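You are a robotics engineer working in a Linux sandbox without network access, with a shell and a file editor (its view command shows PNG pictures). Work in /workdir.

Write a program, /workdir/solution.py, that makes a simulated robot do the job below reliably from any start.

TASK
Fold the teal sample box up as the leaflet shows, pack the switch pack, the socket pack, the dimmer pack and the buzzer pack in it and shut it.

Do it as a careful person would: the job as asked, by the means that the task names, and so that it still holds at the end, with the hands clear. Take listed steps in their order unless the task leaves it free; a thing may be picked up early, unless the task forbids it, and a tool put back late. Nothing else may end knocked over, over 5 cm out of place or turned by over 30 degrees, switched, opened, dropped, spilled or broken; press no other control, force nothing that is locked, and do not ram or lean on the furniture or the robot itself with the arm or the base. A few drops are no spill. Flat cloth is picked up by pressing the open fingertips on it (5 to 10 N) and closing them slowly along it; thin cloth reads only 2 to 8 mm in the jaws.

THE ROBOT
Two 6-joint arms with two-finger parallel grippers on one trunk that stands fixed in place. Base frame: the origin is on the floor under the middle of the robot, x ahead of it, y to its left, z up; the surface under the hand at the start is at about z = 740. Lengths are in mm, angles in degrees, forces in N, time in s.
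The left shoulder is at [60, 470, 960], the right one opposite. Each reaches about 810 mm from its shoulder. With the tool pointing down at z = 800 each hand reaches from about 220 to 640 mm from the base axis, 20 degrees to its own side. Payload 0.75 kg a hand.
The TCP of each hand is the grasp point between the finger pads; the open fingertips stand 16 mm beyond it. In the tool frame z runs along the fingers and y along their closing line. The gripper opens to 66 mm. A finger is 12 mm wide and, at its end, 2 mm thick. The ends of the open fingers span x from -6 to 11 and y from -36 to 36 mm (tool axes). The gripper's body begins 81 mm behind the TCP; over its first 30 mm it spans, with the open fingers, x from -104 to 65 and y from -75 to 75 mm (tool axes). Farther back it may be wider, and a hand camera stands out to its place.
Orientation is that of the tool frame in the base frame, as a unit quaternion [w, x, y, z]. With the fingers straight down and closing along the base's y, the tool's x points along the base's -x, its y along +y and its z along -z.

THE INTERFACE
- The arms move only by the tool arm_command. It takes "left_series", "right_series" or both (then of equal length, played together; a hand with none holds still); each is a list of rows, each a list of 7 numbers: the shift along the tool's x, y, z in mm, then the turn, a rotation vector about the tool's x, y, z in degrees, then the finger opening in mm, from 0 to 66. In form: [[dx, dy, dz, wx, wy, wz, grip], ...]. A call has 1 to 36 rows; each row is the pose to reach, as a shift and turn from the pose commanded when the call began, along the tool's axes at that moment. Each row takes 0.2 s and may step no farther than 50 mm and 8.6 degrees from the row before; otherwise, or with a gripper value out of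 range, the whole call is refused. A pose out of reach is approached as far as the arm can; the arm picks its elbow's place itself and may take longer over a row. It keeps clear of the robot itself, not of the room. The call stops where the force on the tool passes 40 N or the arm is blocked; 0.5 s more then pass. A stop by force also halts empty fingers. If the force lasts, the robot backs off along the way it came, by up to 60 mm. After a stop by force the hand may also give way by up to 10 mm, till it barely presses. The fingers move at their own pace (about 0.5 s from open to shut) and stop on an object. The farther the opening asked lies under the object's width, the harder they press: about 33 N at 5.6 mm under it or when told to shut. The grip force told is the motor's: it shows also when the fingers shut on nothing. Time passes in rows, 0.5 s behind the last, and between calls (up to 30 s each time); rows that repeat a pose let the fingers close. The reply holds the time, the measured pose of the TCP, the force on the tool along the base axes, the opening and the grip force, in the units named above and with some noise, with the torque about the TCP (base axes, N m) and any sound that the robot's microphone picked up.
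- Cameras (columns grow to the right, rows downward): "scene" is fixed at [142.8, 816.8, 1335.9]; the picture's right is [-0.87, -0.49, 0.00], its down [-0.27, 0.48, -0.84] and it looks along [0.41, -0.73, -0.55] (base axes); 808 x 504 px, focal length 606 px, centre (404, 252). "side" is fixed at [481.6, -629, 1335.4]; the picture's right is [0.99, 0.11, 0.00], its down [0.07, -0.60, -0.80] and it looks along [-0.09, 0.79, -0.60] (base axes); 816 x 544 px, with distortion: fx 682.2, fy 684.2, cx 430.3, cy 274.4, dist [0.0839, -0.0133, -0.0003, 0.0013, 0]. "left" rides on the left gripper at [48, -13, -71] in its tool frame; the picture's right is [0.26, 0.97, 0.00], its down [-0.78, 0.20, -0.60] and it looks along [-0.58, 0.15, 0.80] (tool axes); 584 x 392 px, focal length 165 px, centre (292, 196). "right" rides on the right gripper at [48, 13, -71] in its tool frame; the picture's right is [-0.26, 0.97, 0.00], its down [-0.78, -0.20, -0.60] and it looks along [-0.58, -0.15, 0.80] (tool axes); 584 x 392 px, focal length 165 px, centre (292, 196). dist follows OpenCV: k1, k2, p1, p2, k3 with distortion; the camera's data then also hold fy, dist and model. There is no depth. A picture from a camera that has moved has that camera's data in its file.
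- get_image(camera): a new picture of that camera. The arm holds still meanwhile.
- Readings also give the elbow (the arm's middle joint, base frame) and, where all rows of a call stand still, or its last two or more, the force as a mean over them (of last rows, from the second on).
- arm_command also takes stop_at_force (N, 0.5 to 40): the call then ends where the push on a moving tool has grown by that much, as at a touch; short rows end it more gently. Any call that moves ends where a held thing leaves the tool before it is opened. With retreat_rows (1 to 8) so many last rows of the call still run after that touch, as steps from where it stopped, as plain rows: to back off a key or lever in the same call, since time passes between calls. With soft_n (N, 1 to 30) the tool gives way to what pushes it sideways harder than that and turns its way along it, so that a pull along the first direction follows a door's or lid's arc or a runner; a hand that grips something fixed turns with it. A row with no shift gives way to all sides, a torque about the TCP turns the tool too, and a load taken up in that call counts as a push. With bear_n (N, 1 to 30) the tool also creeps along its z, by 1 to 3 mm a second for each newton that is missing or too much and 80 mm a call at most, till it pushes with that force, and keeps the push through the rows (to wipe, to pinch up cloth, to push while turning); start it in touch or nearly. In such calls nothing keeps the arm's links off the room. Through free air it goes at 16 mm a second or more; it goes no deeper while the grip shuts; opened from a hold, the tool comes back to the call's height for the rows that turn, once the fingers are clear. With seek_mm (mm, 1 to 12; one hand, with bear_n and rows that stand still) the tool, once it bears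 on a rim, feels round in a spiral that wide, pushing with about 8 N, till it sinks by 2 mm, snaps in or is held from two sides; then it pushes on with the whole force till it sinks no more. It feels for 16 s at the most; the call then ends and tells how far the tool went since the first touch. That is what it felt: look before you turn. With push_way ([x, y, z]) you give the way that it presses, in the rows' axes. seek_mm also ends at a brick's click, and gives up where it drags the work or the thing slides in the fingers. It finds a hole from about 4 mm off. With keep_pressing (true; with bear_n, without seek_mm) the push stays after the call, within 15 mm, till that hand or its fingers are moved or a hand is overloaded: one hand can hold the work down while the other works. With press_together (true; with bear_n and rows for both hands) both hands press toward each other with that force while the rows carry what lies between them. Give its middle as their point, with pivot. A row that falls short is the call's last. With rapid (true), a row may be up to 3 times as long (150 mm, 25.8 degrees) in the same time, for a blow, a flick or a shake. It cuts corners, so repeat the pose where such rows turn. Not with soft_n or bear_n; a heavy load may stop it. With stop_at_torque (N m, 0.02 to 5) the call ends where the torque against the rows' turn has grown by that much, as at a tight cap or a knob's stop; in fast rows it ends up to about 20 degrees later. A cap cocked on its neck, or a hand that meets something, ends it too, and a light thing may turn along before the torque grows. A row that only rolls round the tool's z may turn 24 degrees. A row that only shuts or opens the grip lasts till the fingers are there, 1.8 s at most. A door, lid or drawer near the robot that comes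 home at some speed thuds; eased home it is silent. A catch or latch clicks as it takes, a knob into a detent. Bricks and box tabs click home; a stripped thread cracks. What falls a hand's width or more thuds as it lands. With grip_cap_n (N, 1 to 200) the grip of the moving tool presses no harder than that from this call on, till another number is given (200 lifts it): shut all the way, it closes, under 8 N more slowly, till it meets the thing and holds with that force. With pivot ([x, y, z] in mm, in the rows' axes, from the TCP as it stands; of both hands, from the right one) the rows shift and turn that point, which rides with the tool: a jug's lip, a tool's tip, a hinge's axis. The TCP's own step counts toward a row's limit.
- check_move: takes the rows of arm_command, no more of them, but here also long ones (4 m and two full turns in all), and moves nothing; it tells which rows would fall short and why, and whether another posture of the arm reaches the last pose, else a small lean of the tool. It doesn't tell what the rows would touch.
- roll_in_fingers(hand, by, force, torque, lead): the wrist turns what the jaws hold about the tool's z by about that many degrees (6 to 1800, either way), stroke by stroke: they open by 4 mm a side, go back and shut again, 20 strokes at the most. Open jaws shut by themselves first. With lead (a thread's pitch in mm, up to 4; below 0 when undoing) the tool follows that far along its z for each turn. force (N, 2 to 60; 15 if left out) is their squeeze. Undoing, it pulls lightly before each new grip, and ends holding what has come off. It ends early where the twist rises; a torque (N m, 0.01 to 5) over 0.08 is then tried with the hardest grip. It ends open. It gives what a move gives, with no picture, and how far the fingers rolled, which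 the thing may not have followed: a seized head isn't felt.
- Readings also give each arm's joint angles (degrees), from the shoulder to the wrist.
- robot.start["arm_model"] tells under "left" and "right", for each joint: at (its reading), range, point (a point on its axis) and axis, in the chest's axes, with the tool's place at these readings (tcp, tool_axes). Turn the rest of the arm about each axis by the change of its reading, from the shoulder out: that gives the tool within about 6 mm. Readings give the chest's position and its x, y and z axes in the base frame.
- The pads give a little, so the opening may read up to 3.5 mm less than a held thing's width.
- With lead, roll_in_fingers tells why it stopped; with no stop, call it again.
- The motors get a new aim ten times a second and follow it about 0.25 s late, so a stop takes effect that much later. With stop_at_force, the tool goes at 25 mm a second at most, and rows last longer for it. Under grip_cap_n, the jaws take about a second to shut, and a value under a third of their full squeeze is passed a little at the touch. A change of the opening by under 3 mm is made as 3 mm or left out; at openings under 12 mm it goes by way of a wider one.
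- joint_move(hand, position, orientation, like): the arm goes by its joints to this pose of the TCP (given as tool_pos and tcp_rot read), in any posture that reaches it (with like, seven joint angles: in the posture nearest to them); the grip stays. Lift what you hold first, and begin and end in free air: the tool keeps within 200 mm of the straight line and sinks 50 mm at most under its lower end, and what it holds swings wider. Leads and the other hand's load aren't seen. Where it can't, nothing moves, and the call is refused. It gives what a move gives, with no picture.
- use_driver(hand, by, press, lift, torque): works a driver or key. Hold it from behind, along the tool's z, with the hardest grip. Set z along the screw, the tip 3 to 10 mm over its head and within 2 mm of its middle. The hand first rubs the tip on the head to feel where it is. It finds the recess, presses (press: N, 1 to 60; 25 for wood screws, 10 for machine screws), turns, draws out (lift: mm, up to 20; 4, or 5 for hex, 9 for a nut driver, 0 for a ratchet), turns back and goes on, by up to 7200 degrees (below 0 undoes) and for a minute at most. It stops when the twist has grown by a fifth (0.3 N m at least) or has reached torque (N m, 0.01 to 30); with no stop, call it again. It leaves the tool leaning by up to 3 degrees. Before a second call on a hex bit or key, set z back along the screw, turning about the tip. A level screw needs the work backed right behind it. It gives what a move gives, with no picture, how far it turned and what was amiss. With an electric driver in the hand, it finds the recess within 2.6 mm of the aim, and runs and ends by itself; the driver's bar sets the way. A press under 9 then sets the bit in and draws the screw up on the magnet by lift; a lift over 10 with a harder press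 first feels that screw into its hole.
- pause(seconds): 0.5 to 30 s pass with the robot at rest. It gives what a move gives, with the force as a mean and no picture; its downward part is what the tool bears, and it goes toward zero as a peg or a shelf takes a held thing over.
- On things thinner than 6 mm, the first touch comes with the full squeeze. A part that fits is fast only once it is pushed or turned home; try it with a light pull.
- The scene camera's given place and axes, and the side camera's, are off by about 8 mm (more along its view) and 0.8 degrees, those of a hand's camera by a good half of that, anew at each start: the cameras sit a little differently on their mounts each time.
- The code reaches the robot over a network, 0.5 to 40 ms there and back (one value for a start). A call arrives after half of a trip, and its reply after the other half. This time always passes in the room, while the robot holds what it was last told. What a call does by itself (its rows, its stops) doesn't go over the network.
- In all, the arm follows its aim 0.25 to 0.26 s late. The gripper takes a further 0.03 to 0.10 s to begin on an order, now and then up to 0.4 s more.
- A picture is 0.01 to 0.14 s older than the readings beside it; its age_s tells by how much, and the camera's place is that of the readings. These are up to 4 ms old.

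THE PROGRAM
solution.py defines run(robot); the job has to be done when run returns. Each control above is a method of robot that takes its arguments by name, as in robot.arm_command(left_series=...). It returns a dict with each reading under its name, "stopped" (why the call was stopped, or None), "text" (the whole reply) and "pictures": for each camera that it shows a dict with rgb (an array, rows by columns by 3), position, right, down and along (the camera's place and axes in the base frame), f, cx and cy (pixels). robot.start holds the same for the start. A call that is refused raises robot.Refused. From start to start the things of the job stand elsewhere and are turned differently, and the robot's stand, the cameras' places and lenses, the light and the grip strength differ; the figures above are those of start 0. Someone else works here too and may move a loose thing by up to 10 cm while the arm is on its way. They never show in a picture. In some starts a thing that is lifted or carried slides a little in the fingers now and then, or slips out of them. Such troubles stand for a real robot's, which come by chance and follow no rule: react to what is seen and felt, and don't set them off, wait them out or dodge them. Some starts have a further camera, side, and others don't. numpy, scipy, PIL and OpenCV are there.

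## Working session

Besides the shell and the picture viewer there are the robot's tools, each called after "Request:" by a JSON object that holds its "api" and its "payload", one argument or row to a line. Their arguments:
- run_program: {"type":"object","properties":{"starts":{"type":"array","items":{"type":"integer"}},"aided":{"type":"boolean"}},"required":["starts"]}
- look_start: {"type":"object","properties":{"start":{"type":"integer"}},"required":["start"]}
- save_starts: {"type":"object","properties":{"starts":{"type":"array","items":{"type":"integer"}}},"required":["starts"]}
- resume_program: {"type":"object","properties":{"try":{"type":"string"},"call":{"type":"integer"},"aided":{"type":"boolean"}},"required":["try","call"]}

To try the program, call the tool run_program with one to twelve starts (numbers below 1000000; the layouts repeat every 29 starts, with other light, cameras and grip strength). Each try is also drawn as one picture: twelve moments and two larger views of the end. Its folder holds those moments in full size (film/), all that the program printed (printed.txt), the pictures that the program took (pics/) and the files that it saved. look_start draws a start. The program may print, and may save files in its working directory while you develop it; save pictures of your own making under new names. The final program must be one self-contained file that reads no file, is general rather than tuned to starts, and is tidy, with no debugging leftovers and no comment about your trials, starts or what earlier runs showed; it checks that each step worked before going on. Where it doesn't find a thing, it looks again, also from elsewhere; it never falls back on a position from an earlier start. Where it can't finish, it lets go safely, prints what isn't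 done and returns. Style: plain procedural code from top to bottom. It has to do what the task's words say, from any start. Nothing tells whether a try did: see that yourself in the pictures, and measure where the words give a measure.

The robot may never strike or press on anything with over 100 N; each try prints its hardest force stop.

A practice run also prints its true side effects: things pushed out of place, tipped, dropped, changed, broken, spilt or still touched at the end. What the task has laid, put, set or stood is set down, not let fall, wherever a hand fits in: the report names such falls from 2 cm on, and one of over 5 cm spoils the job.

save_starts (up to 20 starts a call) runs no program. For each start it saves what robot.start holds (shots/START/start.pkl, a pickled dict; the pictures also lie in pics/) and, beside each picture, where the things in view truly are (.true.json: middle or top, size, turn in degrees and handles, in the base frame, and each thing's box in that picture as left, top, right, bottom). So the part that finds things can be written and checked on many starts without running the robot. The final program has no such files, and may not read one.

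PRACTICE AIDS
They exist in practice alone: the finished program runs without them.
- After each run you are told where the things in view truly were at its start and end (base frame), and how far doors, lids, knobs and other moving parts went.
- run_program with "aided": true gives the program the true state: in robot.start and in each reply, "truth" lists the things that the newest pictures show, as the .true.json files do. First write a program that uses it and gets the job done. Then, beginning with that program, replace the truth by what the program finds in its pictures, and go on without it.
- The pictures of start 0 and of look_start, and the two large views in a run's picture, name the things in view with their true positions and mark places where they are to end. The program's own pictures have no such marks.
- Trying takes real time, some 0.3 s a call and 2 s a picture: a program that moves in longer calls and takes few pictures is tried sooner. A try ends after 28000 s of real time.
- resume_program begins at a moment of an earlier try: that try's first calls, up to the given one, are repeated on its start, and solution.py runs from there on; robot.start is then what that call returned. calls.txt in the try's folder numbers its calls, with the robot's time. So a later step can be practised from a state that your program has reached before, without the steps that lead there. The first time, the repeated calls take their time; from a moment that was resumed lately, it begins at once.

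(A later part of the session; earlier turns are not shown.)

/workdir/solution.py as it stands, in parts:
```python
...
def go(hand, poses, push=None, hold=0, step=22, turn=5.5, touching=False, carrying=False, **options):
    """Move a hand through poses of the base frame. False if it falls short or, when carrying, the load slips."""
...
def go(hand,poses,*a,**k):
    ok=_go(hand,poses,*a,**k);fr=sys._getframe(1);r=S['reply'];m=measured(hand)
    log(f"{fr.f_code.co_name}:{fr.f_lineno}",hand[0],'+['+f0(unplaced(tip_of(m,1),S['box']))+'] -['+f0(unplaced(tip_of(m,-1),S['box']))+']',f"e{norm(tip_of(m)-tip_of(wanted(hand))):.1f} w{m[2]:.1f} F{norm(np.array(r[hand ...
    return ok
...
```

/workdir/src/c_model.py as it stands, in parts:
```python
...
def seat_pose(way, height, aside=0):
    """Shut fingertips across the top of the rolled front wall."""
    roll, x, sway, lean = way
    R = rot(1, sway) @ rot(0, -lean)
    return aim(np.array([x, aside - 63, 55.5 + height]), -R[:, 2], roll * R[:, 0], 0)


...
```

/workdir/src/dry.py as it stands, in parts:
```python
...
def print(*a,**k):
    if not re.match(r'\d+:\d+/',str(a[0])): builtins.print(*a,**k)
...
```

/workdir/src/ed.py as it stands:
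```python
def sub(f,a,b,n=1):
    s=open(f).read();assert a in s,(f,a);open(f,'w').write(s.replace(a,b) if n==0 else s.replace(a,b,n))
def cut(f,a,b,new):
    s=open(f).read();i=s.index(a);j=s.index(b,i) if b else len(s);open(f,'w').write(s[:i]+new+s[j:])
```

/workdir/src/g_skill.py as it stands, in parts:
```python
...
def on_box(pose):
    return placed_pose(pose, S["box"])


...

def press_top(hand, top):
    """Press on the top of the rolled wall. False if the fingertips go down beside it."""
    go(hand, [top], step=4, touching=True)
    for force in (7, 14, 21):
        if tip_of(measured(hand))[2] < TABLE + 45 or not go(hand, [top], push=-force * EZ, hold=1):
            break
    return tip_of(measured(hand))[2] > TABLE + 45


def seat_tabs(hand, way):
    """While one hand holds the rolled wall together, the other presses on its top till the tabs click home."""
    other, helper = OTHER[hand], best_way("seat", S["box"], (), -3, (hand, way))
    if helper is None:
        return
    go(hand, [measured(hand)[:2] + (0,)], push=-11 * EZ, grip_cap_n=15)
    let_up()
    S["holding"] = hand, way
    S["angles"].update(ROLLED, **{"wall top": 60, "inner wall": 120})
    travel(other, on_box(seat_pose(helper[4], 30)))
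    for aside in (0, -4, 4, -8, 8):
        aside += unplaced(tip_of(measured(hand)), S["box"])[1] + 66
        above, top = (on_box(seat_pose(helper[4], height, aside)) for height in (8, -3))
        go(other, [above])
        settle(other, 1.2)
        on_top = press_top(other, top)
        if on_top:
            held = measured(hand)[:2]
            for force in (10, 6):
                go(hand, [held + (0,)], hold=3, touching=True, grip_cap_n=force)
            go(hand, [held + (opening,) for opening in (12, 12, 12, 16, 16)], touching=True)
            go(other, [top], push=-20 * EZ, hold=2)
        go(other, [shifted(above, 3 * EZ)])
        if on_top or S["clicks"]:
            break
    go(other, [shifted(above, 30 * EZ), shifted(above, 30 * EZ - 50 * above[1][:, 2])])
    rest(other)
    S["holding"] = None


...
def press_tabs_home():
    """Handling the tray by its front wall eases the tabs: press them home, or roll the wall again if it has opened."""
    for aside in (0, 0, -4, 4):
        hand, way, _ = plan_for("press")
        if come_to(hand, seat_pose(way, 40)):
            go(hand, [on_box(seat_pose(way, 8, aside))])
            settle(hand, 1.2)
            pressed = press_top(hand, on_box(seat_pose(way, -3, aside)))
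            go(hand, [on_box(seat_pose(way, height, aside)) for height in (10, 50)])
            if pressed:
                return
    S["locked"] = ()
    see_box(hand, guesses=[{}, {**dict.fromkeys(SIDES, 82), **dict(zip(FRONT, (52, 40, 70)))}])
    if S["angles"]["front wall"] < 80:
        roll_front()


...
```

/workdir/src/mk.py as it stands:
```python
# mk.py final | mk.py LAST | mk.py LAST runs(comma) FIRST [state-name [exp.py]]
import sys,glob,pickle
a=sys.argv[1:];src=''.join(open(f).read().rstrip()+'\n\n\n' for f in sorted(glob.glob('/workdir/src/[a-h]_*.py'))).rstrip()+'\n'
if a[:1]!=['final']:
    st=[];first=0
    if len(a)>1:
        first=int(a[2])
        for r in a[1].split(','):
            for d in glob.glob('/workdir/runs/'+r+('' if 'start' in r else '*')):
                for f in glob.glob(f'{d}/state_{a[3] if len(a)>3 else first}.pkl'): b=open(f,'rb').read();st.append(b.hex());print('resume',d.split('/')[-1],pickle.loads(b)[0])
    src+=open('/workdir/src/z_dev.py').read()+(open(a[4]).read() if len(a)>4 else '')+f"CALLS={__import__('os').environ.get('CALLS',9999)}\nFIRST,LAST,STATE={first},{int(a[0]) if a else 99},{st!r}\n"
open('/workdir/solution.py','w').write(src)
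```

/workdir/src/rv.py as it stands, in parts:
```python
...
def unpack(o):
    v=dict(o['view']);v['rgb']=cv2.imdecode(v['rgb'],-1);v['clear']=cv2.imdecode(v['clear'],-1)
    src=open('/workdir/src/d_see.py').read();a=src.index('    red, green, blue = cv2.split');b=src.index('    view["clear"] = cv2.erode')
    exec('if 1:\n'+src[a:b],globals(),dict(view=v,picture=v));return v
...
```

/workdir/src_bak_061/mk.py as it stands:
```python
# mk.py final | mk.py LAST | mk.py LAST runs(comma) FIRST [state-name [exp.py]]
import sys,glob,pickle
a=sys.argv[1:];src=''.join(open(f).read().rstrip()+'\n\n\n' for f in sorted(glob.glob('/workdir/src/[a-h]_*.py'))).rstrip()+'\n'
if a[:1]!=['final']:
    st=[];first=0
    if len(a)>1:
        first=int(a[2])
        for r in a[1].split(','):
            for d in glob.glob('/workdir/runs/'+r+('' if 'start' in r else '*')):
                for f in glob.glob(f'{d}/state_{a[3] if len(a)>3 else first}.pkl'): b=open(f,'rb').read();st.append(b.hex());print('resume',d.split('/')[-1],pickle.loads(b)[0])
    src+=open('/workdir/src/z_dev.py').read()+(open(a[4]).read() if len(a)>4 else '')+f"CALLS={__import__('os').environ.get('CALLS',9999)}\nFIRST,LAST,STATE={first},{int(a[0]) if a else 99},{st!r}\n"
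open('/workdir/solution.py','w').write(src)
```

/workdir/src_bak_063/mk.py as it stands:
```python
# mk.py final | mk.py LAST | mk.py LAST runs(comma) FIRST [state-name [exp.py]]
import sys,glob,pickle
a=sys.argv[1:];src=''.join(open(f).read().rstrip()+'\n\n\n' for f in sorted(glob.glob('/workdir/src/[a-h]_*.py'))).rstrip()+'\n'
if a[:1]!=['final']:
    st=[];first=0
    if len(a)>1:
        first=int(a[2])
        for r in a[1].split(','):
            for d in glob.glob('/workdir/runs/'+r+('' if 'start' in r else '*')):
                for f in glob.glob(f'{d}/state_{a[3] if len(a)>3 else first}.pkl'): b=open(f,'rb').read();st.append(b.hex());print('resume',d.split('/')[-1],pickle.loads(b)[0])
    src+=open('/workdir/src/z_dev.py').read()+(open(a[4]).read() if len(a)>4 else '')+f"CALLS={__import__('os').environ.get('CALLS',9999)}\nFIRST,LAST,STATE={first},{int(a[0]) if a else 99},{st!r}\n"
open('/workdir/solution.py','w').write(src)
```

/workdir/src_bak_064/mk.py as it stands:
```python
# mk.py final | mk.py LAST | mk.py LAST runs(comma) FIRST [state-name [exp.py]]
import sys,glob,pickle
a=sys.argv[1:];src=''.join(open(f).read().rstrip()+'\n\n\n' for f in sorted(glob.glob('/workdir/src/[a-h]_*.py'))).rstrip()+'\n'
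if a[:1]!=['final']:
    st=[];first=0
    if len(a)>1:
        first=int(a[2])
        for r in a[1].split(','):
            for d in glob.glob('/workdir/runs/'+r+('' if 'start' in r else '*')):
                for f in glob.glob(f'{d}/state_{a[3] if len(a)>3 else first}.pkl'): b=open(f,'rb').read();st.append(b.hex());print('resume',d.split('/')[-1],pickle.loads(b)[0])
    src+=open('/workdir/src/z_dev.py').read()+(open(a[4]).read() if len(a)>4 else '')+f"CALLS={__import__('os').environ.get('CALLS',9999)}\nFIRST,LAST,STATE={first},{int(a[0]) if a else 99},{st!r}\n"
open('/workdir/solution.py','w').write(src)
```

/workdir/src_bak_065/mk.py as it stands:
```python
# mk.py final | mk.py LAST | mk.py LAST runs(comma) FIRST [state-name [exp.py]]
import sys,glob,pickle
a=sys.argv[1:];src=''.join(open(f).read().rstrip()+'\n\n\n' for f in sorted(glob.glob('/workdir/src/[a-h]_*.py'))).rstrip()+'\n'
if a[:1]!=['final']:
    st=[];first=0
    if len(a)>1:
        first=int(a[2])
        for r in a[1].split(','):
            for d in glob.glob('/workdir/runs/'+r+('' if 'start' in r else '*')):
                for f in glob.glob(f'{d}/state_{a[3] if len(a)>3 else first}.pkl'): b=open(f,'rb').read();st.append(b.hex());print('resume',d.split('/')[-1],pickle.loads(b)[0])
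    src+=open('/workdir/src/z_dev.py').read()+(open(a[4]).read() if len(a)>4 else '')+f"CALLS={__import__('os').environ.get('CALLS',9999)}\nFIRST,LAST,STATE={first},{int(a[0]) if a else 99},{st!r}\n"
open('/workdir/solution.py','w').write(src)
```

```bash
cd /workdir/runs; for d in 066_start59 066_start74 064_start38 066_start61; do ls -d ${d}* | head -1; grep -E "press_top|press_tabs_home" $(ls -d ${d}* | head -1)/log.txt | tail -8 | cut -c1-150; done
```

```text
066_start59
407 t672 press_top:2084 l +[61 -66 55] -[61 -66 55] e2.5 w0.0 F22 |  
408 t673 press_top:2084 l +[61 -65 55] -[61 -65 55] e2.2 w0.0 F27 | 356 140 y14 z2 t0 WT=64 IW=116 
660 t1053 press_tabs_home:2158 l +[0 -63 63] -[0 -63 63] e0.7 w0.0 F5 |  
661 t1055 press_top:2082 l +[1 -62 53] -[1 -62 53] e1.4 w0.0 F10 |  
662 t1056 press_top:2084 l +[1 -62 53] -[1 -62 53] e1.4 w0.0 F16 | 396 127 y-4 z2 t0 
663 t1056 press_top:2084 l +[1 -62 53] -[1 -62 53] e1.5 w0.0 F23 |  
664 t1057 press_top:2084 l +[1 -61 52] -[1 -61 52] e2.5 w0.0 F31 | 396 127 y-4 z1 t0 WT=84 IW=96 
665 t1059 press_tabs_home:2161 l +[1 -61 105] -[1 -61 105] e1.9 w0.0 F7 | FW=90 
066_start74
384 t635 press_top:2084 l +[60 -63 55] -[60 -63 55] e2.8 w0.0 F25 | 332 150 y15 z2 t0 IW=118 
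385 t636 press_top:2084 l +[60 -63 55] -[60 -63 55] e2.6 w0.0 F31 | LF=90 RF=90 WT=64 IW=116 
577 t916 press_tabs_home:2158 l +[-0 -62 62] -[-0 -62 62] e2.1 w0.0 F7 |  
581 t920 press_top:2082 l +[1 -62 53] -[1 -62 53] e0.9 w0.0 F17 | 389 134 y1 z2 t0 
582 t921 press_top:2084 l +[1 -62 53] -[1 -62 53] e1.1 w0.0 F24 | 389 133 y1 z2 t0 
583 t922 press_top:2084 l +[1 -62 52] -[1 -62 52] e1.4 w0.0 F27 | WT=80 IW=100 
584 t923 press_top:2084 l +[1 -61 52] -[1 -61 52] e1.9 w0.0 F33 | 389 133 y1 z1 t0 WT=85 IW=95 
585 t924 press_tabs_home:2161 l +[-2 -62 104] -[-2 -62 104] e3.2 w0.0 F8 | 389 134 y1 z1 t0 FW=89 IW=94 
064_start38
474 t763 press_top:2071 l +[59 -66 56] -[59 -66 56] e3.5 w0.0 F25 | WT=62 IW=118 
475 t764 press_top:2071 l +[59 -66 55] -[59 -66 55] e2.7 w0.0 F32 | WT=72 IW=109 
647 t1018 press_tabs_home:2145 l +[0 -62 63] -[0 -62 63] e1.0 w0.0 F6 |  
648 t1019 press_top:2069 l +[0 -64 55] -[0 -64 55] e2.9 w0.0 F17 | 435 171 y17 z2 t1 
649 t1020 press_top:2071 l +[0 -64 55] -[0 -64 55] e2.6 w0.0 F24 | 435 171 y17 z2 t0 
650 t1021 press_top:2071 l +[0 -63 55] -[0 -63 55] e2.2 w0.0 F22 | 435 171 y17 z1 t0 RF=90 WT=75 IW=105 
651 t1022 press_top:2071 l +[0 -62 54] -[0 -62 54] e1.6 w0.0 F27 | WT=81 IW=99 
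652 t1023 press_tabs_home:2148 l +[1 -63 104] -[1 -63 104] e2.2 w0.0 F9 | 434 172 y17 z1 t0 
066_start61
418 t718 press_top:2084 l +[61 -65 56] -[61 -65 56] e3.4 w0.0 F20 | WT=72 IW=108 
419 t719 press_top:2084 l +[60 -64 55] -[60 -64 55] e2.1 w0.0 F27 | 377 -19 y29 z1 t0 LS=89 RS=89 WT=80 IW=101 heard: click, click 
621 t1025 press_tabs_home:2158 r +[1 -63 63] -[1 -63 63] e1.0 w0.0 F5 |  
622 t1026 press_top:2082 r +[-1 -63 55] -[-1 -63 55] e2.1 w0.0 F9 |  
623 t1027 press_top:2084 r +[-0 -62 54] -[-0 -62 54] e1.8 w0.0 F16 | WT=82 IW=98 
624 t1028 press_top:2084 r +[0 -63 53] -[0 -63 53] e1.1 w0.0 F21 | 336 -10 y-15 z2 t0 WT=88 IW=92 
625 t1029 press_top:2084 r +[0 -63 53] -[0 -63 53] e1.0 w0.0 F28 | WT=90 IW=91 
626 t1030 press_tabs_home:2161 r +[0 -64 106] -[0 -64 106] e1.3 w0.0 F8 | 336 -10 y-15 z1 t0 WT=88 BW=32 
```

```bash
cd /workdir/src; python3 mk.py final; cd ..; wc solution.py; awk 'length>120{print FILENAME": "FNR": "length}' solution.py; python3 -m pyflakes solution.py 2>&1 | head; python3 - <<'E'
import ast,re,collections
src=open('solution.py').read();t=ast.parse(src)
names=collections.Counter(n.id for n in ast.walk(t) if isinstance(n,ast.Name) and isinstance(n.ctx,ast.Load))
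for n in t.body:
    if isinstance(n,(ast.FunctionDef,ast.ClassDef)) and not names[n.name]: print('unused def',n.name)
    if isinstance(n,ast.Assign):
        for x in ast.walk(n.targets[0]):
            if isinstance(x,ast.Name) and not names[x.id]: print('unused const',x.id)
    if isinstance(n,(ast.Import,ast.ImportFrom)):
        for a in n.names:
            if not names[(a.asname or a.name)]: print('unused import',a.name)
for f in ast.walk(t):
    if isinstance(f,ast.FunctionDef):
        st={x.id for x in ast.walk(f) if isinstance(x,ast.Name) and isinstance(x.ctx,ast.Store)}|{a.arg for a in f.args.args}
        ld={x.id for x in ast.walk(f) if isinstance(x,ast.Name) and isinstance(x.ctx,ast.Load)}
        u=[x for x in st-ld if x!='_']
        if u: print(f.name,u)
print([m.start() for m in re.finditer(r'\n\n\n\n',src)], re.findall(r' +\n',src)[:3])
E
grep -n "print(" solution.py; grep -n "#" solution.py | grep -v -- "-----" 
```

```text
  2398  15968 118486 solution.py
solution.py: 534: 121
solution.py: 865: 123
solution.py: 1560: 121
python3.13: No module named pyflakes
unused def run
[] []
2394:        print(f"Stopped: {reason}. Not done: " + "; ".join(step[0] for step in todo) + ".")
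2398:        print(f"The hands stay above the table: {reason}.")
17:S = {}  # all that is known about the robot and the scene, filled in by run()
130:TIP = np.array([3.8, 0, 16])  # the middle of the fingertips' edge in the tool frame
132:# Balls (x, y, z, radius) that cover one finger and the gripper's body with its cameras, in the tool frame.
137:CHEST = (200, 835)  # front and top of the trunk's plate
215:GIVE = 0.0573 / np.radians([200, 220, 220, 60, 100, 20])  # degrees that each joint yields to a load
362:PACK_COLOURS = {  # hue, the spread of the hue, least saturation
364:PACK_PLACES = grid((34.5, -34.5), (34, -18), [0])  # clear of the flap's way behind the front wall
365:# How a pack may stand after a fall: its size along its own x, y and z, and the height of its foot.
400:FLAT = dict.fromkeys(NAMES, 0.0)  # crease angles; that of the floor is its tilt about the back wall's crease
478:    if name == "inner wall":  # pinning the narrow wall top at first keeps its crease from taking the bend
531:# The ways that lift the front wall by its far end, that stand it up with the inner wall over the ears, and that take
532:# the inner wall down inside. The front wall stays short of upright, so that the sides can close in and the ears sink.
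613:LEAFLET = (420, 295, 26)  # width and length of its face, and how far it leans back
864:    hidden, found = 0.75 * (len(stances) > 1), []  # how readily walls and neighbours are taken to hide its foot
991:ROOMY, ENOUGH = 9, 3  # the room wanted when a place is chosen, and that needed to go ahead
1441:# Ways to look at the box: height of the fingertips, lean toward the shoulder and across that, roll about the fingers.
1923:# For each lever-folded panel: how far a stroke goes, the rest angle wanted and the least one.
```

```bash
cd /workdir; sed -n '534p;865p;1560p' solution.py; cd src; cat c_model.py
```

```text
STAND_UP = [(-140, 120, 42, -170), (-140, 61, 42, -170), (-100, 63, 42, -130), (-70, 66, 42, -100), (-43, 66, 42, -73.5)]
    for contour, stance in itertools.product(cv2.findContours(mask, cv2.RETR_EXTERNAL, cv2.CHAIN_APPROX_NONE)[0], stances):
                S["angles"] = {name: angle * (name in unsure or abs(angle) > 3) for name, angle in fit["angles"].items()}
# ---------------------------------------------------------------- the box and the packs

CARD = 3.0
LENGTH = {"left side": 50.2, "right side": 50.2, "inner wall": 49, "left wing": 42, "right wing": 42, "flap": 42}
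PACK = np.array([54.0, 42, 30])
PACK_COLOURS = {  # hue, the spread of the hue, least saturation
    "switch pack": (220, 17, .3), "socket pack": (25, 12, .3), "dimmer pack": (268, 26, .2), "buzzer pack": (0, 12, .3)}
PACK_PLACES = grid((34.5, -34.5), (34, -18), [0])  # clear of the flap's way behind the front wall
# How a pack may stand after a fall: its size along its own x, y and z, and the height of its foot.
ON_SIDE, ON_END = PACK[[0, 2, 1]], PACK[[2, 1, 0]]
STANCES = [(PACK, CARD), (ON_SIDE, CARD), (ON_END, CARD), (PACK, 17), (PACK, 33), (ON_SIDE, 33), (PACK, 52)]


def both_sides(half):
    return half + [(-x, y) for x, y in half[::-1]]


def blank():
    """The flat blank: name -> (parent, a point on its crease, the way from there across it, its outline)."""
    panels = {
        "floor": (None, (0, 69), (0, -1), both_sides([(84, -69), (84, 69)])),
        "front wall": ("floor", (0, -69), (0, -1), both_sides([(85, -119), (85, -69)])),
        "wall top": ("front wall", (0, -119), (0, -1), both_sides([(81.5, -126), (81.5, -119)])),
        "inner wall": ("wall top", (0, -126), (0, -1), both_sides([(78.5, -175), (81.5, -126)])),
        "back wall": ("floor", (0, 69), (0, 1), both_sides([(84, 69), (84, 119.4)])),
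        "lid": ("back wall", (0, 119.4), (0, 1), both_sides([(79.7, 119.4), (79.7, 247)])),
        "flap": ("lid", (0, 247), (0, 1), both_sides([(75, 247), (63.1, 289)]))}
    ear = [(87.5, 65.7), (132.3, 65.7), (132.3, 102.8), (122.3, 123), (87.5, 123)]
    wing = [(79.7, 124.9), (88.2, 127.1), (95.8, 132), (103.2, 139.5), (112.4, 153), (121.7, 171.2), (121.7, 224.1),
            (79.7, 240.7)]
    for side, s in (("left ", -1), ("right ", 1)):
        panels[side + "side"] = ("floor", (84 * s, 0), (s, 0), [(x * s, y) for x, y in (
            (84, -65.7), (134.2, -65.7), (134.2, 65.7), (84, 65.7))])
        panels[side + "back ear"] = (side + "side", (0, 65.7), (0, 1), [(x * s, y) for x, y in ear])
        panels[side + "front ear"] = (side + "side", (0, -65.7), (0, -1),
                                      [(x * s, -y - 3.5 * (y > 70)) for x, y in ear])
        panels[side + "wing"] = ("lid", (79.7 * s, 197), (s, 0), [(x * s, y) for x, y in wing])
    return {name: (parent, np.r_[at, CARD / 2], np.r_[way, 0.0], hull(outline))
            for name, (parent, at, way, outline) in panels.items()}


PANELS = blank()
NAMES = list(PANELS)
FLAT = dict.fromkeys(NAMES, 0.0)  # crease angles; that of the floor is its tilt about the back wall's crease


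def folded(angles):
    """For each panel the rotation and the shift that take its points from the flat blank to the box frame."""
    moves = {None: (np.eye(3), np.zeros(3))}
    for name, (parent, at, way, _) in PANELS.items():
        R, t = moves[parent]
        turn = rot(0, angles[name] * way[1]) if way[1] else rot(1, -angles[name] * way[0])
        moves[name] = (R @ turn, t + R @ (at - turn @ at))
    return np.array([moves[name][0] for name in NAMES]), np.array([moves[name][1] for name in NAMES])


def rim_samples():
    """Points along all panels' edges: panel, point, outward direction, and whether the edge is a cut one."""
    rows = []
    for i, (name, (_, _, _, outline)) in enumerate(PANELS.items()):
        creases = [(at, way) for child, (parent, at, way, _) in PANELS.items() if parent and name in (child, parent)]
        for a, b in zip(outline, np.roll(outline, -1, 0)):
            length, along = norm(b - a), unit(b - a)
            cut = not any(max(abs((end - at[:2]) @ way[:2]) for end in (a, b)) < 0.5 for at, way in creases)
            count = int((length - 4) / 5) + 1
            for p in a + along * (2 + (np.arange(count)[:, None] + .5) / count * (length - 4)):
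                tab = name == "inner wall" and p[1] < -174 and 27 < abs(p[0]) < 64
                if length > 8 and not tab:
                    rows.append((i, np.r_[p, CARD / 2], [along[1], -along[0], 0], cut))
    return [np.array(column) for column in zip(*rows)]


def face_samples():
    """Points spread over all panels: panel and point."""
    points = grid(np.arange(-128, 129, 16), np.arange(-167, 289, 16), [CARD / 2])
    return [np.array(column) for column in zip(*[
        (i, p) for i, name in enumerate(NAMES) for p in points[beyond(PANELS[name][3], points) < -3]])]


def carried_by(name):
    """Whether each panel turns with the crease of this one."""
    def hangs(panel):
        return panel is not None and (panel == name or hangs(PANELS[panel][0]))
    return np.array([hangs(panel) for panel in NAMES])


RIM_PANEL, RIM_POINT, RIM_OUT, RIM_CUT = rim_samples()
FACE_PANEL, FACE_POINT = face_samples()
CARRIED = np.array([carried_by(name) for name in NAMES])


def bent(moves, panels, points):
    """Points of the flat blank in the box frame."""
    return np.einsum("nij,nj->ni", moves[0][panels], points) + moves[1][panels]


def card_points(angles):
    """Points all over the card, in the box frame."""
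    return bent(folded(angles), np.r_[RIM_PANEL[::2], FACE_PANEL], np.r_[RIM_POINT[::2], FACE_POINT])


def rest_after(angle):
    """Where a crease springs back to after it was folded this far."""
    return max(0.63 * angle - 11, 0)


# ---------------------------------------------------------------- hand poses for each step, in the box frame

def lever_pose(name, way, inset, height, tilt, opening, squeeze=0):
    """One fingertip stands inset from a panel's crease, and the hand tilts so that the other one comes over it."""
    roll, along = way
    _, at, out, _ = PANELS[name]
    point = at * [1, 1, 0] + along * np.cross(EZ, out) - inset * out + height * EZ
    z, y = out * sin(tilt) - EZ * cos(tilt), out * cos(tilt) + EZ * sin(tilt)
    return aim(point, z, -roll * y, opening, roll, squeeze)


def lever_stroke(name, start, end, short=0):
    """The inset and the rows (panel angle, tilt, opening) that fold a panel as far as one grip can."""
    length = LENGTH[name]
    inset = min((63.2 if start < 12 else 61) - length * cos(start) - sin(start) * (1.5 - .114 * length), length + 4)
    if name == "inner wall":  # pinning the narrow wall top at first keeps its crease from taking the bend
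        inset = min(inset, 4.5 if start < 12 else 36)
    inset -= short
    along, tilt, bite, rows = np.linspace(1, length, 50), -133 / (length + inset) * (start < 8), None, []
    for angle in np.arange(start, end + 1):
        x = along * cos(angle) + 1.5 * sin(angle) + inset
        z = along * sin(angle) - 1.5 * cos(angle) - (1 if angle < 12 else 1.5)
        if bite is None:
            bite = max(0, z[-1] * cos(tilt) - x[-1] * sin(tilt))
        elif angle - tilt < 60:
            tilt = atan(z[-1], x[-1]) - np.degrees(np.arcsin(bite / np.hypot(x[-1], z[-1])))
        else:
            tilt += np.clip(min(40, atan(z[33], x[33])) - tilt, -2, 1)
        depth, across = z * cos(tilt) - x * sin(tilt), x * cos(tilt) + z * sin(tilt)
        rows.append((angle, tilt, (across - .114 * depth)[depth >= min(0, depth.max())].max() - 1))
        if tilt > 41 or (inset < length and across[-1] < 18):
            break
    return inset, rows


def press_pose(way, height=0):
    """Shut fingertips on a point, with the hand leaning toward an azimuth."""
    point, azimuth, lean, roll = way
    R = rot(2, azimuth) @ rot(1, lean) @ DOWN @ rot(2, roll)
    return on_corner(aim(np.add(point, height * EZ), R[:, 2], R[:, 1], 0))


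def ear_pose(name, way, angle, opening=0, height=0):
    """A pinch on an ear of an upright side."""
    roll, lean = way
    sx, sy = PANELS[PANELS[name][0]][2][0], PANELS[name][2][1]
    out, face = np.array([-sx * sin(angle), sy * cos(angle), 0]), np.array([sx * cos(angle), sy * sin(angle), 0])
    point = [sx * 85, sy * 65.7, 27 + height] + 42 * out
    return aim(point, out * sin(lean) - EZ * cos(lean), roll * face, opening)


def front_pose(way, y, z, lean, opening=0, finger=0, squeeze=0):
    """Jaws across the front wall, leaning outward; finger 1 is the inner one."""
    roll, x, sway = way
    R = rot(1, sway) @ rot(0, lean)
    return aim(np.array([x, y, z]), -R[:, 2], roll * R[:, 1], opening, roll * finger, squeeze)


def roll_pose(way, y, z, lean, outer):
    """The inner fingertip at y and z, and the outer one at its own y."""
    return front_pose(way, y, z, lean, (y - outer) / cos(lean), 1)


def lift_pose(way, y, z):
    """The outer fingertip at y and z, with the inner wall standing between the jaws."""
    return front_pose(way, y, z, 40, 60, -1)


# The ways that lift the front wall by its far end, that stand it up with the inner wall over the ears, and that take
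# the inner wall down inside. The front wall stays short of upright, so that the sides can close in and the ears sink.
LIFT = [(-168, 5), (-130, 4.5), (-128.5, 10), (-127, 18), (-122, 27), (-113, 34), (-100, 39), (-87, 41), (-76, 41)]
STAND_UP = [(-140, 120, 42, -170), (-140, 61, 42, -170), (-100, 63, 42, -130), (-70, 66, 42, -100), (-43, 66, 42, -73.5)]
ROLL_DOWN = [(-42, 57, 33, -73.5), (-43, 49, 24, -73.5), (-46, 41, 12, -73), (-49, 35, 0, -73), (-52, 29, 0, -73)]


def seat_pose(way, height, aside=0):
    """Shut fingertips across the top of the rolled front wall."""
    roll, x, sway, lean = way
    R = rot(1, sway) @ rot(0, -lean)
    return aim(np.array([x, aside - 63, 55.5 + height]), -R[:, 2], roll * R[:, 0], 0)


def tip_up_pose(way, angle, opening=0, height=0):
    """A pinch on the front wall while the tray is tipped up about the back wall's crease."""
    p, R, _ = front_pose(way, -65.5, 16 + height, 0)
    at, turn = PANELS["floor"][1], rot(0, -angle)
    return at + turn @ (p - at), turn @ R, opening


def wall_pose(way, opening=0, height=0):
    """A pinch on an upright wall, to slide the box by."""
    name, along, roll, sway = way
    _, at, out, _ = PANELS[name]
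    side = np.cross(EZ, out)
    point = at * [1, 1, 0] + along * side + (18 + height) * EZ - out * (3.5 if name == "front wall" else -1)
    return aim(point, -side * sin(sway) - EZ * cos(sway), roll * out, opening)


def lid_hand(way, y, z, tilt, opening, finger):
    """Jaws across the back wall, leaning back; finger 1 is the rear one."""
    roll, x = way
    return aim(np.array([x, y, z]), rot(0, -tilt) @ -EZ, roll * rot(0, -tilt) @ EY, opening, roll * finger)


def lid_pose(way, back, lid, along):
    """The front finger on the outside of the lid, so far along it, with the back wall and the lid at these angles."""
    point = np.array([69, CARD / 2]) + sum(length * np.array([cos(a), sin(a)]) for length, a in (
        (50.4, back), (along, back + lid), (2.5, back + lid - 90)))
    return lid_hand(way, *point, 35, 66, -1)


def corner_pose(way, tilt, behind=0):
    """The rear finger behind the back wall, and the front one tilted down on the lid."""
    return lid_hand(way, 71.5 + behind, 38 + behind / 2, tilt, 60 + behind, 1)


def guide_pose(way, y, z):
    """The helping hand's fingertips, from the front: before the front wall or the lid's flap."""
    roll, azimuth = way
    R = rot(2, azimuth) @ rot(1, 45) @ DOWN
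    return aim(np.array([0, y, z]), R[:, 2], roll * R[:, 1], 24 * (azimuth == -90))


def pack_grips(turns, leans, size=PACK):
    """The grips (turn, lean, width) on a pack that stands with this size."""
    return [(turn, lean, size[round(turn / 90) % 2]) for turn in turns for lean in leans]


def squared(way, tipped=False):
    """The grip on a pack once the jaws have turned it square; a tipped pack is leant over till it would lie down."""
    return 90 * round(way[0] / 90), way[1] - 52 * np.sign(way[1]) * (tipped and way[2] > PACK[2]), way[2]


def pack_width(way):
    return way[2] + abs(way[0] - squared(way)[0]) * 0.6


def pack_pose(way, height=0, spare=12):
    """A grip on a pack, in the pack's frame; turn 0 and 180 take it by its length."""
    turn, lean, _ = way
    R = rot(2, turn + 90) @ rot(1, lean) @ DOWN
    point = (height + 12) * EZ + 8 * sin(lean) * (rot(2, turn + 90) @ -EX)
    return aim(point, R[:, 2], R[:, 1], pack_width(way) + spare)
```

```bash
cd /workdir/src; sed -n '/hidden, found = 0.75/,+3p' d_see.py; grep -n -B3 -A2 'S\["angles"\] = {name: angle \* (name in unsure' f_find.py
cat > /tmp/e.py <<'E'
from ed import *
sub('c_model.py','''STAND_UP = [(-140, 120, 42, -170), (-140, 61, 42, -170), (-100, 63, 42, -130), (-70, 66, 42, -100), (-43, 66, 42, -73.5)]''',
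'''STAND_UP = [(-140, 120, 42, -170), (-140, 61, 42, -170), (-100, 63, 42, -130), (-70, 66, 42, -100),
            (-43, 66, 42, -73.5)]''')
sub('d_see.py','''    for contour, stance in itertools.product(cv2.findContours(mask, cv2.RETR_EXTERNAL, cv2.CHAIN_APPROX_NONE)[0], stances):''',
'''    contours = cv2.findContours(mask, cv2.RETR_EXTERNAL, cv2.CHAIN_APPROX_NONE)[0]
    for contour, stance in itertools.product(contours, stances):''')
sub('f_find.py','''S["angles"] = {name: angle * (name in unsure or abs(angle) > 3) for name, angle in fit["angles"].items()}''',
'''S["angles"] = {name: a * (name in unsure or abs(a) > 3) for name, a in fit["angles"].items()}''')
sub('g_skill.py','''def press_top(hand, top):
    """Press on the top of the rolled wall. False if the fingertips go down beside it."""
    go(hand, [top], step=4, touching=True)
    for force in (7, 14, 21):''','''def press_top(hand, top, forces):
    """Press on the top of the rolled wall. False if the fingertips go down beside it."""
    go(hand, [top], step=4, touching=True)
    for force in forces:''')
sub('g_skill.py','on_top = press_top(other, top)','on_top = press_top(other, top, (7, 14, 21))')
sub('g_skill.py','pressed = press_top(hand, on_box(seat_pose(way, -3, aside)))','pressed = press_top(hand, on_box(seat_pose(way, -3, aside)), (7, 14, 20, 25))')
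E
PYTHONPATH=. python3 /tmp/e.py; python3 mk.py final; awk 'length>120{print FILENAME": "FNR": "length}' ../solution.py; python3 -c "import ast;ast.parse(open('/workdir/solution.py').read())"; cp -r /workdir/src /workdir/src_bak_067
```

```text
    hidden, found = 0.75 * (len(stances) > 1), []  # how readily walls and neighbours are taken to hide its foot
    for contour, stance in itertools.product(cv2.findContours(mask, cv2.RETR_EXTERNAL, cv2.CHAIN_APPROX_NONE)[0], stances):
        outline, (size, floor) = contour[:, 0].astype(float), stance
        middle = on_plane(view, (outline.min(0) + outline.max(0))[None] / 2, TABLE + floor + size[2] / 2)[0]
119-        if fit:
120-            S["box"] = fit["spot"]
121-            if all(fit["spread"][(9 + NAMES.index(name),) * 2] < 3 ** 2 for name in unsure) or attempt > 1:
122:                S["angles"] = {name: angle * (name in unsure or abs(angle) > 3) for name, angle in fit["angles"].items()}
123-                note_packs(view)
124-                return
```

Request:
{"api": "run_program", "payload": {
  "starts": [1015,1016,1017,1018,1019,1020,1021,1022,1023,1024,1025,1026]
}}

```text
start 1015: the program ran to its end; ended at 1358 s after 889 calls; force stops 4, the hardest at 42 N; side effects: none; picture: runs/067_start1015/film.png
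truly, at the start (base frame, mm): teal sample box middle [437.0, 186.0, 741.0], turned -22.0 degrees; switch pack middle [524.0, -194.0, 755.0], turned -146.0 degrees; teal sample box inside top [438.0, 188.0, 743.0], turned -22.0 degrees; socket pack middle [400.0, -72.0, 755.0], turned 160.0 degrees; dimmer pack middle [495.0, -100.0, 755.0], turned -83.0 degrees; buzzer pack middle [597.0, -123.0, 755.0], turned 86.0 degrees; teal sample box left front ear middle [301.0, 139.0, 741.0], turned to -0.0 degrees (shut 90.0, open 0.0); teal sample box front wall middle [402.0, 99.0, 741.0], turned to -0.0 degrees (shut 90.0, open 0.0); teal sample box wall top middle [391.0, 72.0, 741.0], turned to -0.0 degrees (shut 90.0, open 0.0); teal sample box inner wall middle [381.0, 46.0, 741.0], turned to 0.0 degrees (shut 90.0, open 0.0); teal sample box left side middle [336.0, 227.0, 741.0], turned to -0.0 degrees (shut 90.0, open 0.0); teal sample box right front ear middle [503.0, 57.0, 741.0], turned to -0.0 degrees (shut 90.0, open 0.0); teal sample box left back ear middle [371.0, 314.0, 741.0], turned to 0.0 degrees (shut 90.0, open 0.0); teal sample box back wall middle [473.0, 273.0, 741.0], turned to -0.0 degrees (shut 90.0, open 0.0); teal sample box right side middle [539.0, 145.0, 741.0], turned to -0.0 degrees (shut 90.0, open 0.0); teal sample box right back ear middle [574.0, 232.0, 741.0], turned to 0.0 degrees (shut 90.0, open 0.0)
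truly, at the end (base frame, mm): teal sample box middle [389.0, 140.0, 741.0], turned 1.0 degrees; switch pack middle [353.0, 125.0, 758.0], turned -179.0 degrees; teal sample box inside top [389.0, 142.0, 743.0], turned 1.0 degrees; socket pack middle [430.0, 174.0, 758.0], turned -179.0 degrees; dimmer pack middle [352.0, 177.0, 758.0], turned 1.0 degrees; buzzer pack middle [420.0, 124.0, 758.0], turned -179.0 degrees; teal sample box left back ear middle [332.0, 205.0, 767.0], turned to 89.6 degrees (shut 90.0, open 0.0); teal sample box back wall middle [388.0, 209.0, 767.0], turned to 89.6 degrees (shut 90.0, open 0.0); teal sample box lid middle [389.0, 145.0, 790.0], turned to 91.8 degrees (shut 90.0, open 0.0); teal sample box left lid wing middle [311.0, 141.0, 771.0], turned to 93.4 degrees (shut 90.0, open 0.0); teal sample box right back ear middle [444.0, 207.0, 767.0], turned to 89.6 degrees (shut 90.0, open 0.0); teal sample box left side middle [305.0, 138.0, 767.0], turned to 89.4 degrees (shut 90.0, open 0.0); teal sample box right lid wing middle [466.0, 144.0, 771.0], turned to 97.5 degrees (shut 90.0, open 0.0); teal sample box wall top middle [390.0, 74.0, 792.0], turned to 89.5 degrees (shut 90.0, open 0.0); teal sample box right side middle [473.0, 142.0, 767.0], turned to 89.4 degrees (shut 90.0, open 0.0); teal sample box left front ear middle [335.0, 73.0, 767.0], turned to 89.6 degrees (shut 90.0, open 0.0)
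truly, parts that move: teal sample box left front ear turns from 90 (shut) to 0 (open) degrees: -0 at the start, -11.7 to 151.3 on the way, 89.6 at the end; teal sample box front wall turns from 90 (shut) to 0 (open) degrees: -0 at the start, -16.3 to 91 on the way, 89.4 at the end; teal sample box wall top turns from 90 (shut) to 0 (open) degrees: -0 at the start, -0.8 to 90.6 on the way, 89.5 at the end; teal sample box inner wall turns from 90 (shut) to 0 (open) degrees: 0 at the start, 0 to 122.2 on the way, 89.7 at the end; teal sample box left side turns from 90 (shut) to 0 (open) degrees: -0 at the start, -0 to 140.9 on the way, 89.4 at the end; teal sample box right front ear turns from 90 (shut) to 0 (open) degrees: -0 at the start, -14.4 to 153.3 on the way, 89.6 at the end; teal sample box left back ear turns from 90 (shut) to 0 (open) degrees: 0 at the start, -11.7 to 155.4 on the way, 89.6 at the end; teal sample box back wall turns from 90 (shut) to 0 (open) degrees: -0 at the start, -8.1 to 90.8 on the way, 89.6 at the end

start 1016: the program ran to its end; ended at 1121 s after 741 calls; force stops 1, the hardest at 42 N; side effects: none; picture: runs/067_start1016/film.png
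truly, at the start (base frame, mm): teal sample box middle [368.0, 171.0, 741.0], turned -19.0 degrees; switch pack middle [454.0, -151.0, 755.0], turned -85.0 degrees; teal sample box inside top [368.0, 172.0, 743.0], turned -19.0 degrees; socket pack middle [346.0, -218.0, 755.0], turned -96.0 degrees; dimmer pack middle [400.0, -311.0, 755.0], turned -65.0 degrees; buzzer pack middle [342.0, -131.0, 755.0], turned -145.0 degrees; teal sample box front wall middle [336.0, 82.0, 741.0], turned to -0.0 degrees (shut 90.0, open 0.0); teal sample box wall top middle [327.0, 55.0, 741.0], turned to -0.0 degrees (shut 90.0, open 0.0); teal sample box inner wall middle [318.0, 29.0, 741.0], turned to -0.0 degrees (shut 90.0, open 0.0); teal sample box right front ear middle [439.0, 45.0, 741.0], turned to -0.0 degrees (shut 90.0, open 0.0); teal sample box left front ear middle [233.0, 117.0, 741.0], turned to -0.0 degrees (shut 90.0, open 0.0); teal sample box right side middle [471.0, 135.0, 741.0], turned to -0.0 degrees (shut 90.0, open 0.0); teal sample box left side middle [265.0, 207.0, 741.0], turned to -0.0 degrees (shut 90.0, open 0.0); teal sample box back wall middle [399.0, 260.0, 741.0], turned to -0.0 degrees (shut 90.0, open 0.0); teal sample box right back ear middle [501.0, 223.0, 741.0], turned to 0.0 degrees (shut 90.0, open 0.0); teal sample box left back ear middle [296.0, 295.0, 741.0], turned to 0.0 degrees (shut 90.0, open 0.0)
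truly, at the end (base frame, mm): teal sample box middle [350.0, 71.0, 741.0], turned -13.0 degrees; switch pack middle [308.0, 58.0, 758.0], turned -13.0 degrees; teal sample box inside top [350.0, 73.0, 743.0], turned -13.0 degrees; socket pack middle [377.0, 42.0, 758.0], turned -12.0 degrees; dimmer pack middle [316.0, 113.0, 758.0], turned -17.0 degrees; buzzer pack middle [388.0, 96.0, 758.0], turned 168.0 degrees; teal sample box left back ear middle [310.0, 148.0, 767.0], turned to 89.6 degrees (shut 90.0, open 0.0); teal sample box back wall middle [365.0, 138.0, 767.0], turned to 90.0 degrees (shut 90.0, open 0.0); teal sample box right back ear middle [419.0, 123.0, 767.0], turned to 89.6 degrees (shut 90.0, open 0.0); teal sample box left lid wing middle [274.0, 90.0, 772.0], turned to 93.2 degrees (shut 90.0, open 0.0); teal sample box lid middle [351.0, 76.0, 790.0], turned to 91.0 degrees (shut 90.0, open 0.0); teal sample box left side middle [268.0, 89.0, 767.0], turned to 89.3 degrees (shut 90.0, open 0.0); teal sample box right lid wing middle [426.0, 56.0, 772.0], turned to 97.0 degrees (shut 90.0, open 0.0); teal sample box right side middle [432.0, 52.0, 767.0], turned to 89.3 degrees (shut 90.0, open 0.0); teal sample box wall top middle [336.0, 7.0, 792.0], turned to 87.6 degrees (shut 90.0, open 0.0); teal sample box left front ear middle [282.0, 19.0, 767.0], turned to 89.6 degrees (shut 90.0, open 0.0)
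truly, parts that move: teal sample box front wall turns from 90 (shut) to 0 (open) degrees: -0 at the start, -7.3 to 90.6 on the way, 89.4 at the end; teal sample box wall top turns from 90 (shut) to 0 (open) degrees: -0 at the start, -0.2 to 88.6 on the way, 87.6 at the end; teal sample box inner wall turns from 90 (shut) to 0 (open) degrees: -0 at the start, -0 to 127.2 on the way, 91.6 at the end; teal sample box right front ear turns from 90 (shut) to 0 (open) degrees: -0 at the start, -16.2 to 156.6 on the way, 89.6 at the end; teal sample box left front ear turns from 90 (shut) to 0 (open) degrees: -0 at the start, -12.6 to 150.9 on the way, 89.6 at the end; teal sample box right side turns from 90 (shut) to 0 (open) degrees: -0 at the start, -0 to 142.6 on the way, 89.3 at the end; teal sample box left side turns from 90 (shut) to 0 (open) degrees: -0 at the start, -0 to 141.2 on the way, 89.3 at the end; teal sample box back wall turns from 90 (shut) to 0 (open) degrees: -0 at the start, -0.6 to 90.6 on the way, 90 at the end

start 1017: the program ran to its end; ended at 1211 s after 775 calls; force stops 3, the hardest at 43 N; side effects: none; picture: runs/067_start1017/film.png
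truly, at the start (base frame, mm): teal sample box middle [394.0, 111.0, 741.0], turned 22.0 degrees; switch pack middle [307.0, -350.0, 755.0], turned 97.0 degrees; teal sample box inside top [393.0, 112.0, 743.0], turned 22.0 degrees; socket pack middle [347.0, -122.0, 755.0], turned -64.0 degrees; dimmer pack middle [502.0, -128.0, 755.0], turned 98.0 degrees; buzzer pack middle [269.0, -130.0, 755.0], turned 4.0 degrees; teal sample box left side middle [293.0, 69.0, 741.0], turned to -0.0 degrees (shut 90.0, open 0.0); teal sample box left front ear middle [329.0, -19.0, 741.0], turned to -0.0 degrees (shut 90.0, open 0.0); teal sample box left back ear middle [258.0, 156.0, 741.0], turned to 0.0 degrees (shut 90.0, open 0.0); teal sample box inner wall middle [451.0, -29.0, 741.0], turned to -0.0 degrees (shut 90.0, open 0.0); teal sample box front wall middle [430.0, 23.0, 741.0], turned to -0.0 degrees (shut 90.0, open 0.0); teal sample box wall top middle [441.0, -3.0, 741.0], turned to -0.0 degrees (shut 90.0, open 0.0); teal sample box back wall middle [358.0, 198.0, 741.0], turned to -0.0 degrees (shut 90.0, open 0.0); teal sample box left lid wing middle [233.0, 246.0, 741.0], turned to 0.0 degrees (shut 90.0, open 0.0); teal sample box right side middle [495.0, 152.0, 741.0], turned to -0.0 degrees (shut 90.0, open 0.0); teal sample box lid middle [325.0, 280.0, 741.0], turned to -0.0 degrees (shut 90.0, open 0.0)
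truly, at the end (base frame, mm): teal sample box middle [377.0, 131.0, 741.0], turned -1.0 degrees; switch pack middle [341.0, 117.0, 758.0], turned -1.0 degrees; teal sample box inside top [377.0, 133.0, 743.0], turned -1.0 degrees; socket pack middle [415.0, 169.0, 758.0], turned -1.0 degrees; dimmer pack middle [343.0, 172.0, 758.0], turned 179.0 degrees; buzzer pack middle [411.0, 119.0, 758.0], turned -2.0 degrees; teal sample box left back ear middle [322.0, 198.0, 767.0], turned to 89.5 degrees (shut 90.0, open 0.0); teal sample box back wall middle [378.0, 201.0, 767.0], turned to 88.1 degrees (shut 90.0, open 0.0); teal sample box lid middle [377.0, 138.0, 791.0], turned to 92.8 degrees (shut 90.0, open 0.0); teal sample box left lid wing middle [298.0, 137.0, 772.0], turned to 90.8 degrees (shut 90.0, open 0.0); teal sample box right back ear middle [434.0, 196.0, 767.0], turned to 89.5 degrees (shut 90.0, open 0.0); teal sample box left side middle [293.0, 133.0, 767.0], turned to 89.3 degrees (shut 90.0, open 0.0); teal sample box right lid wing middle [454.0, 134.0, 772.0], turned to 96.5 degrees (shut 90.0, open 0.0); teal sample box wall top middle [376.0, 65.0, 792.0], turned to 90.3 degrees (shut 90.0, open 0.0); teal sample box right side middle [461.0, 130.0, 767.0], turned to 89.3 degrees (shut 90.0, open 0.0); teal sample box left front ear middle [321.0, 66.0, 767.0], turned to 89.6 degrees (shut 90.0, open 0.0)
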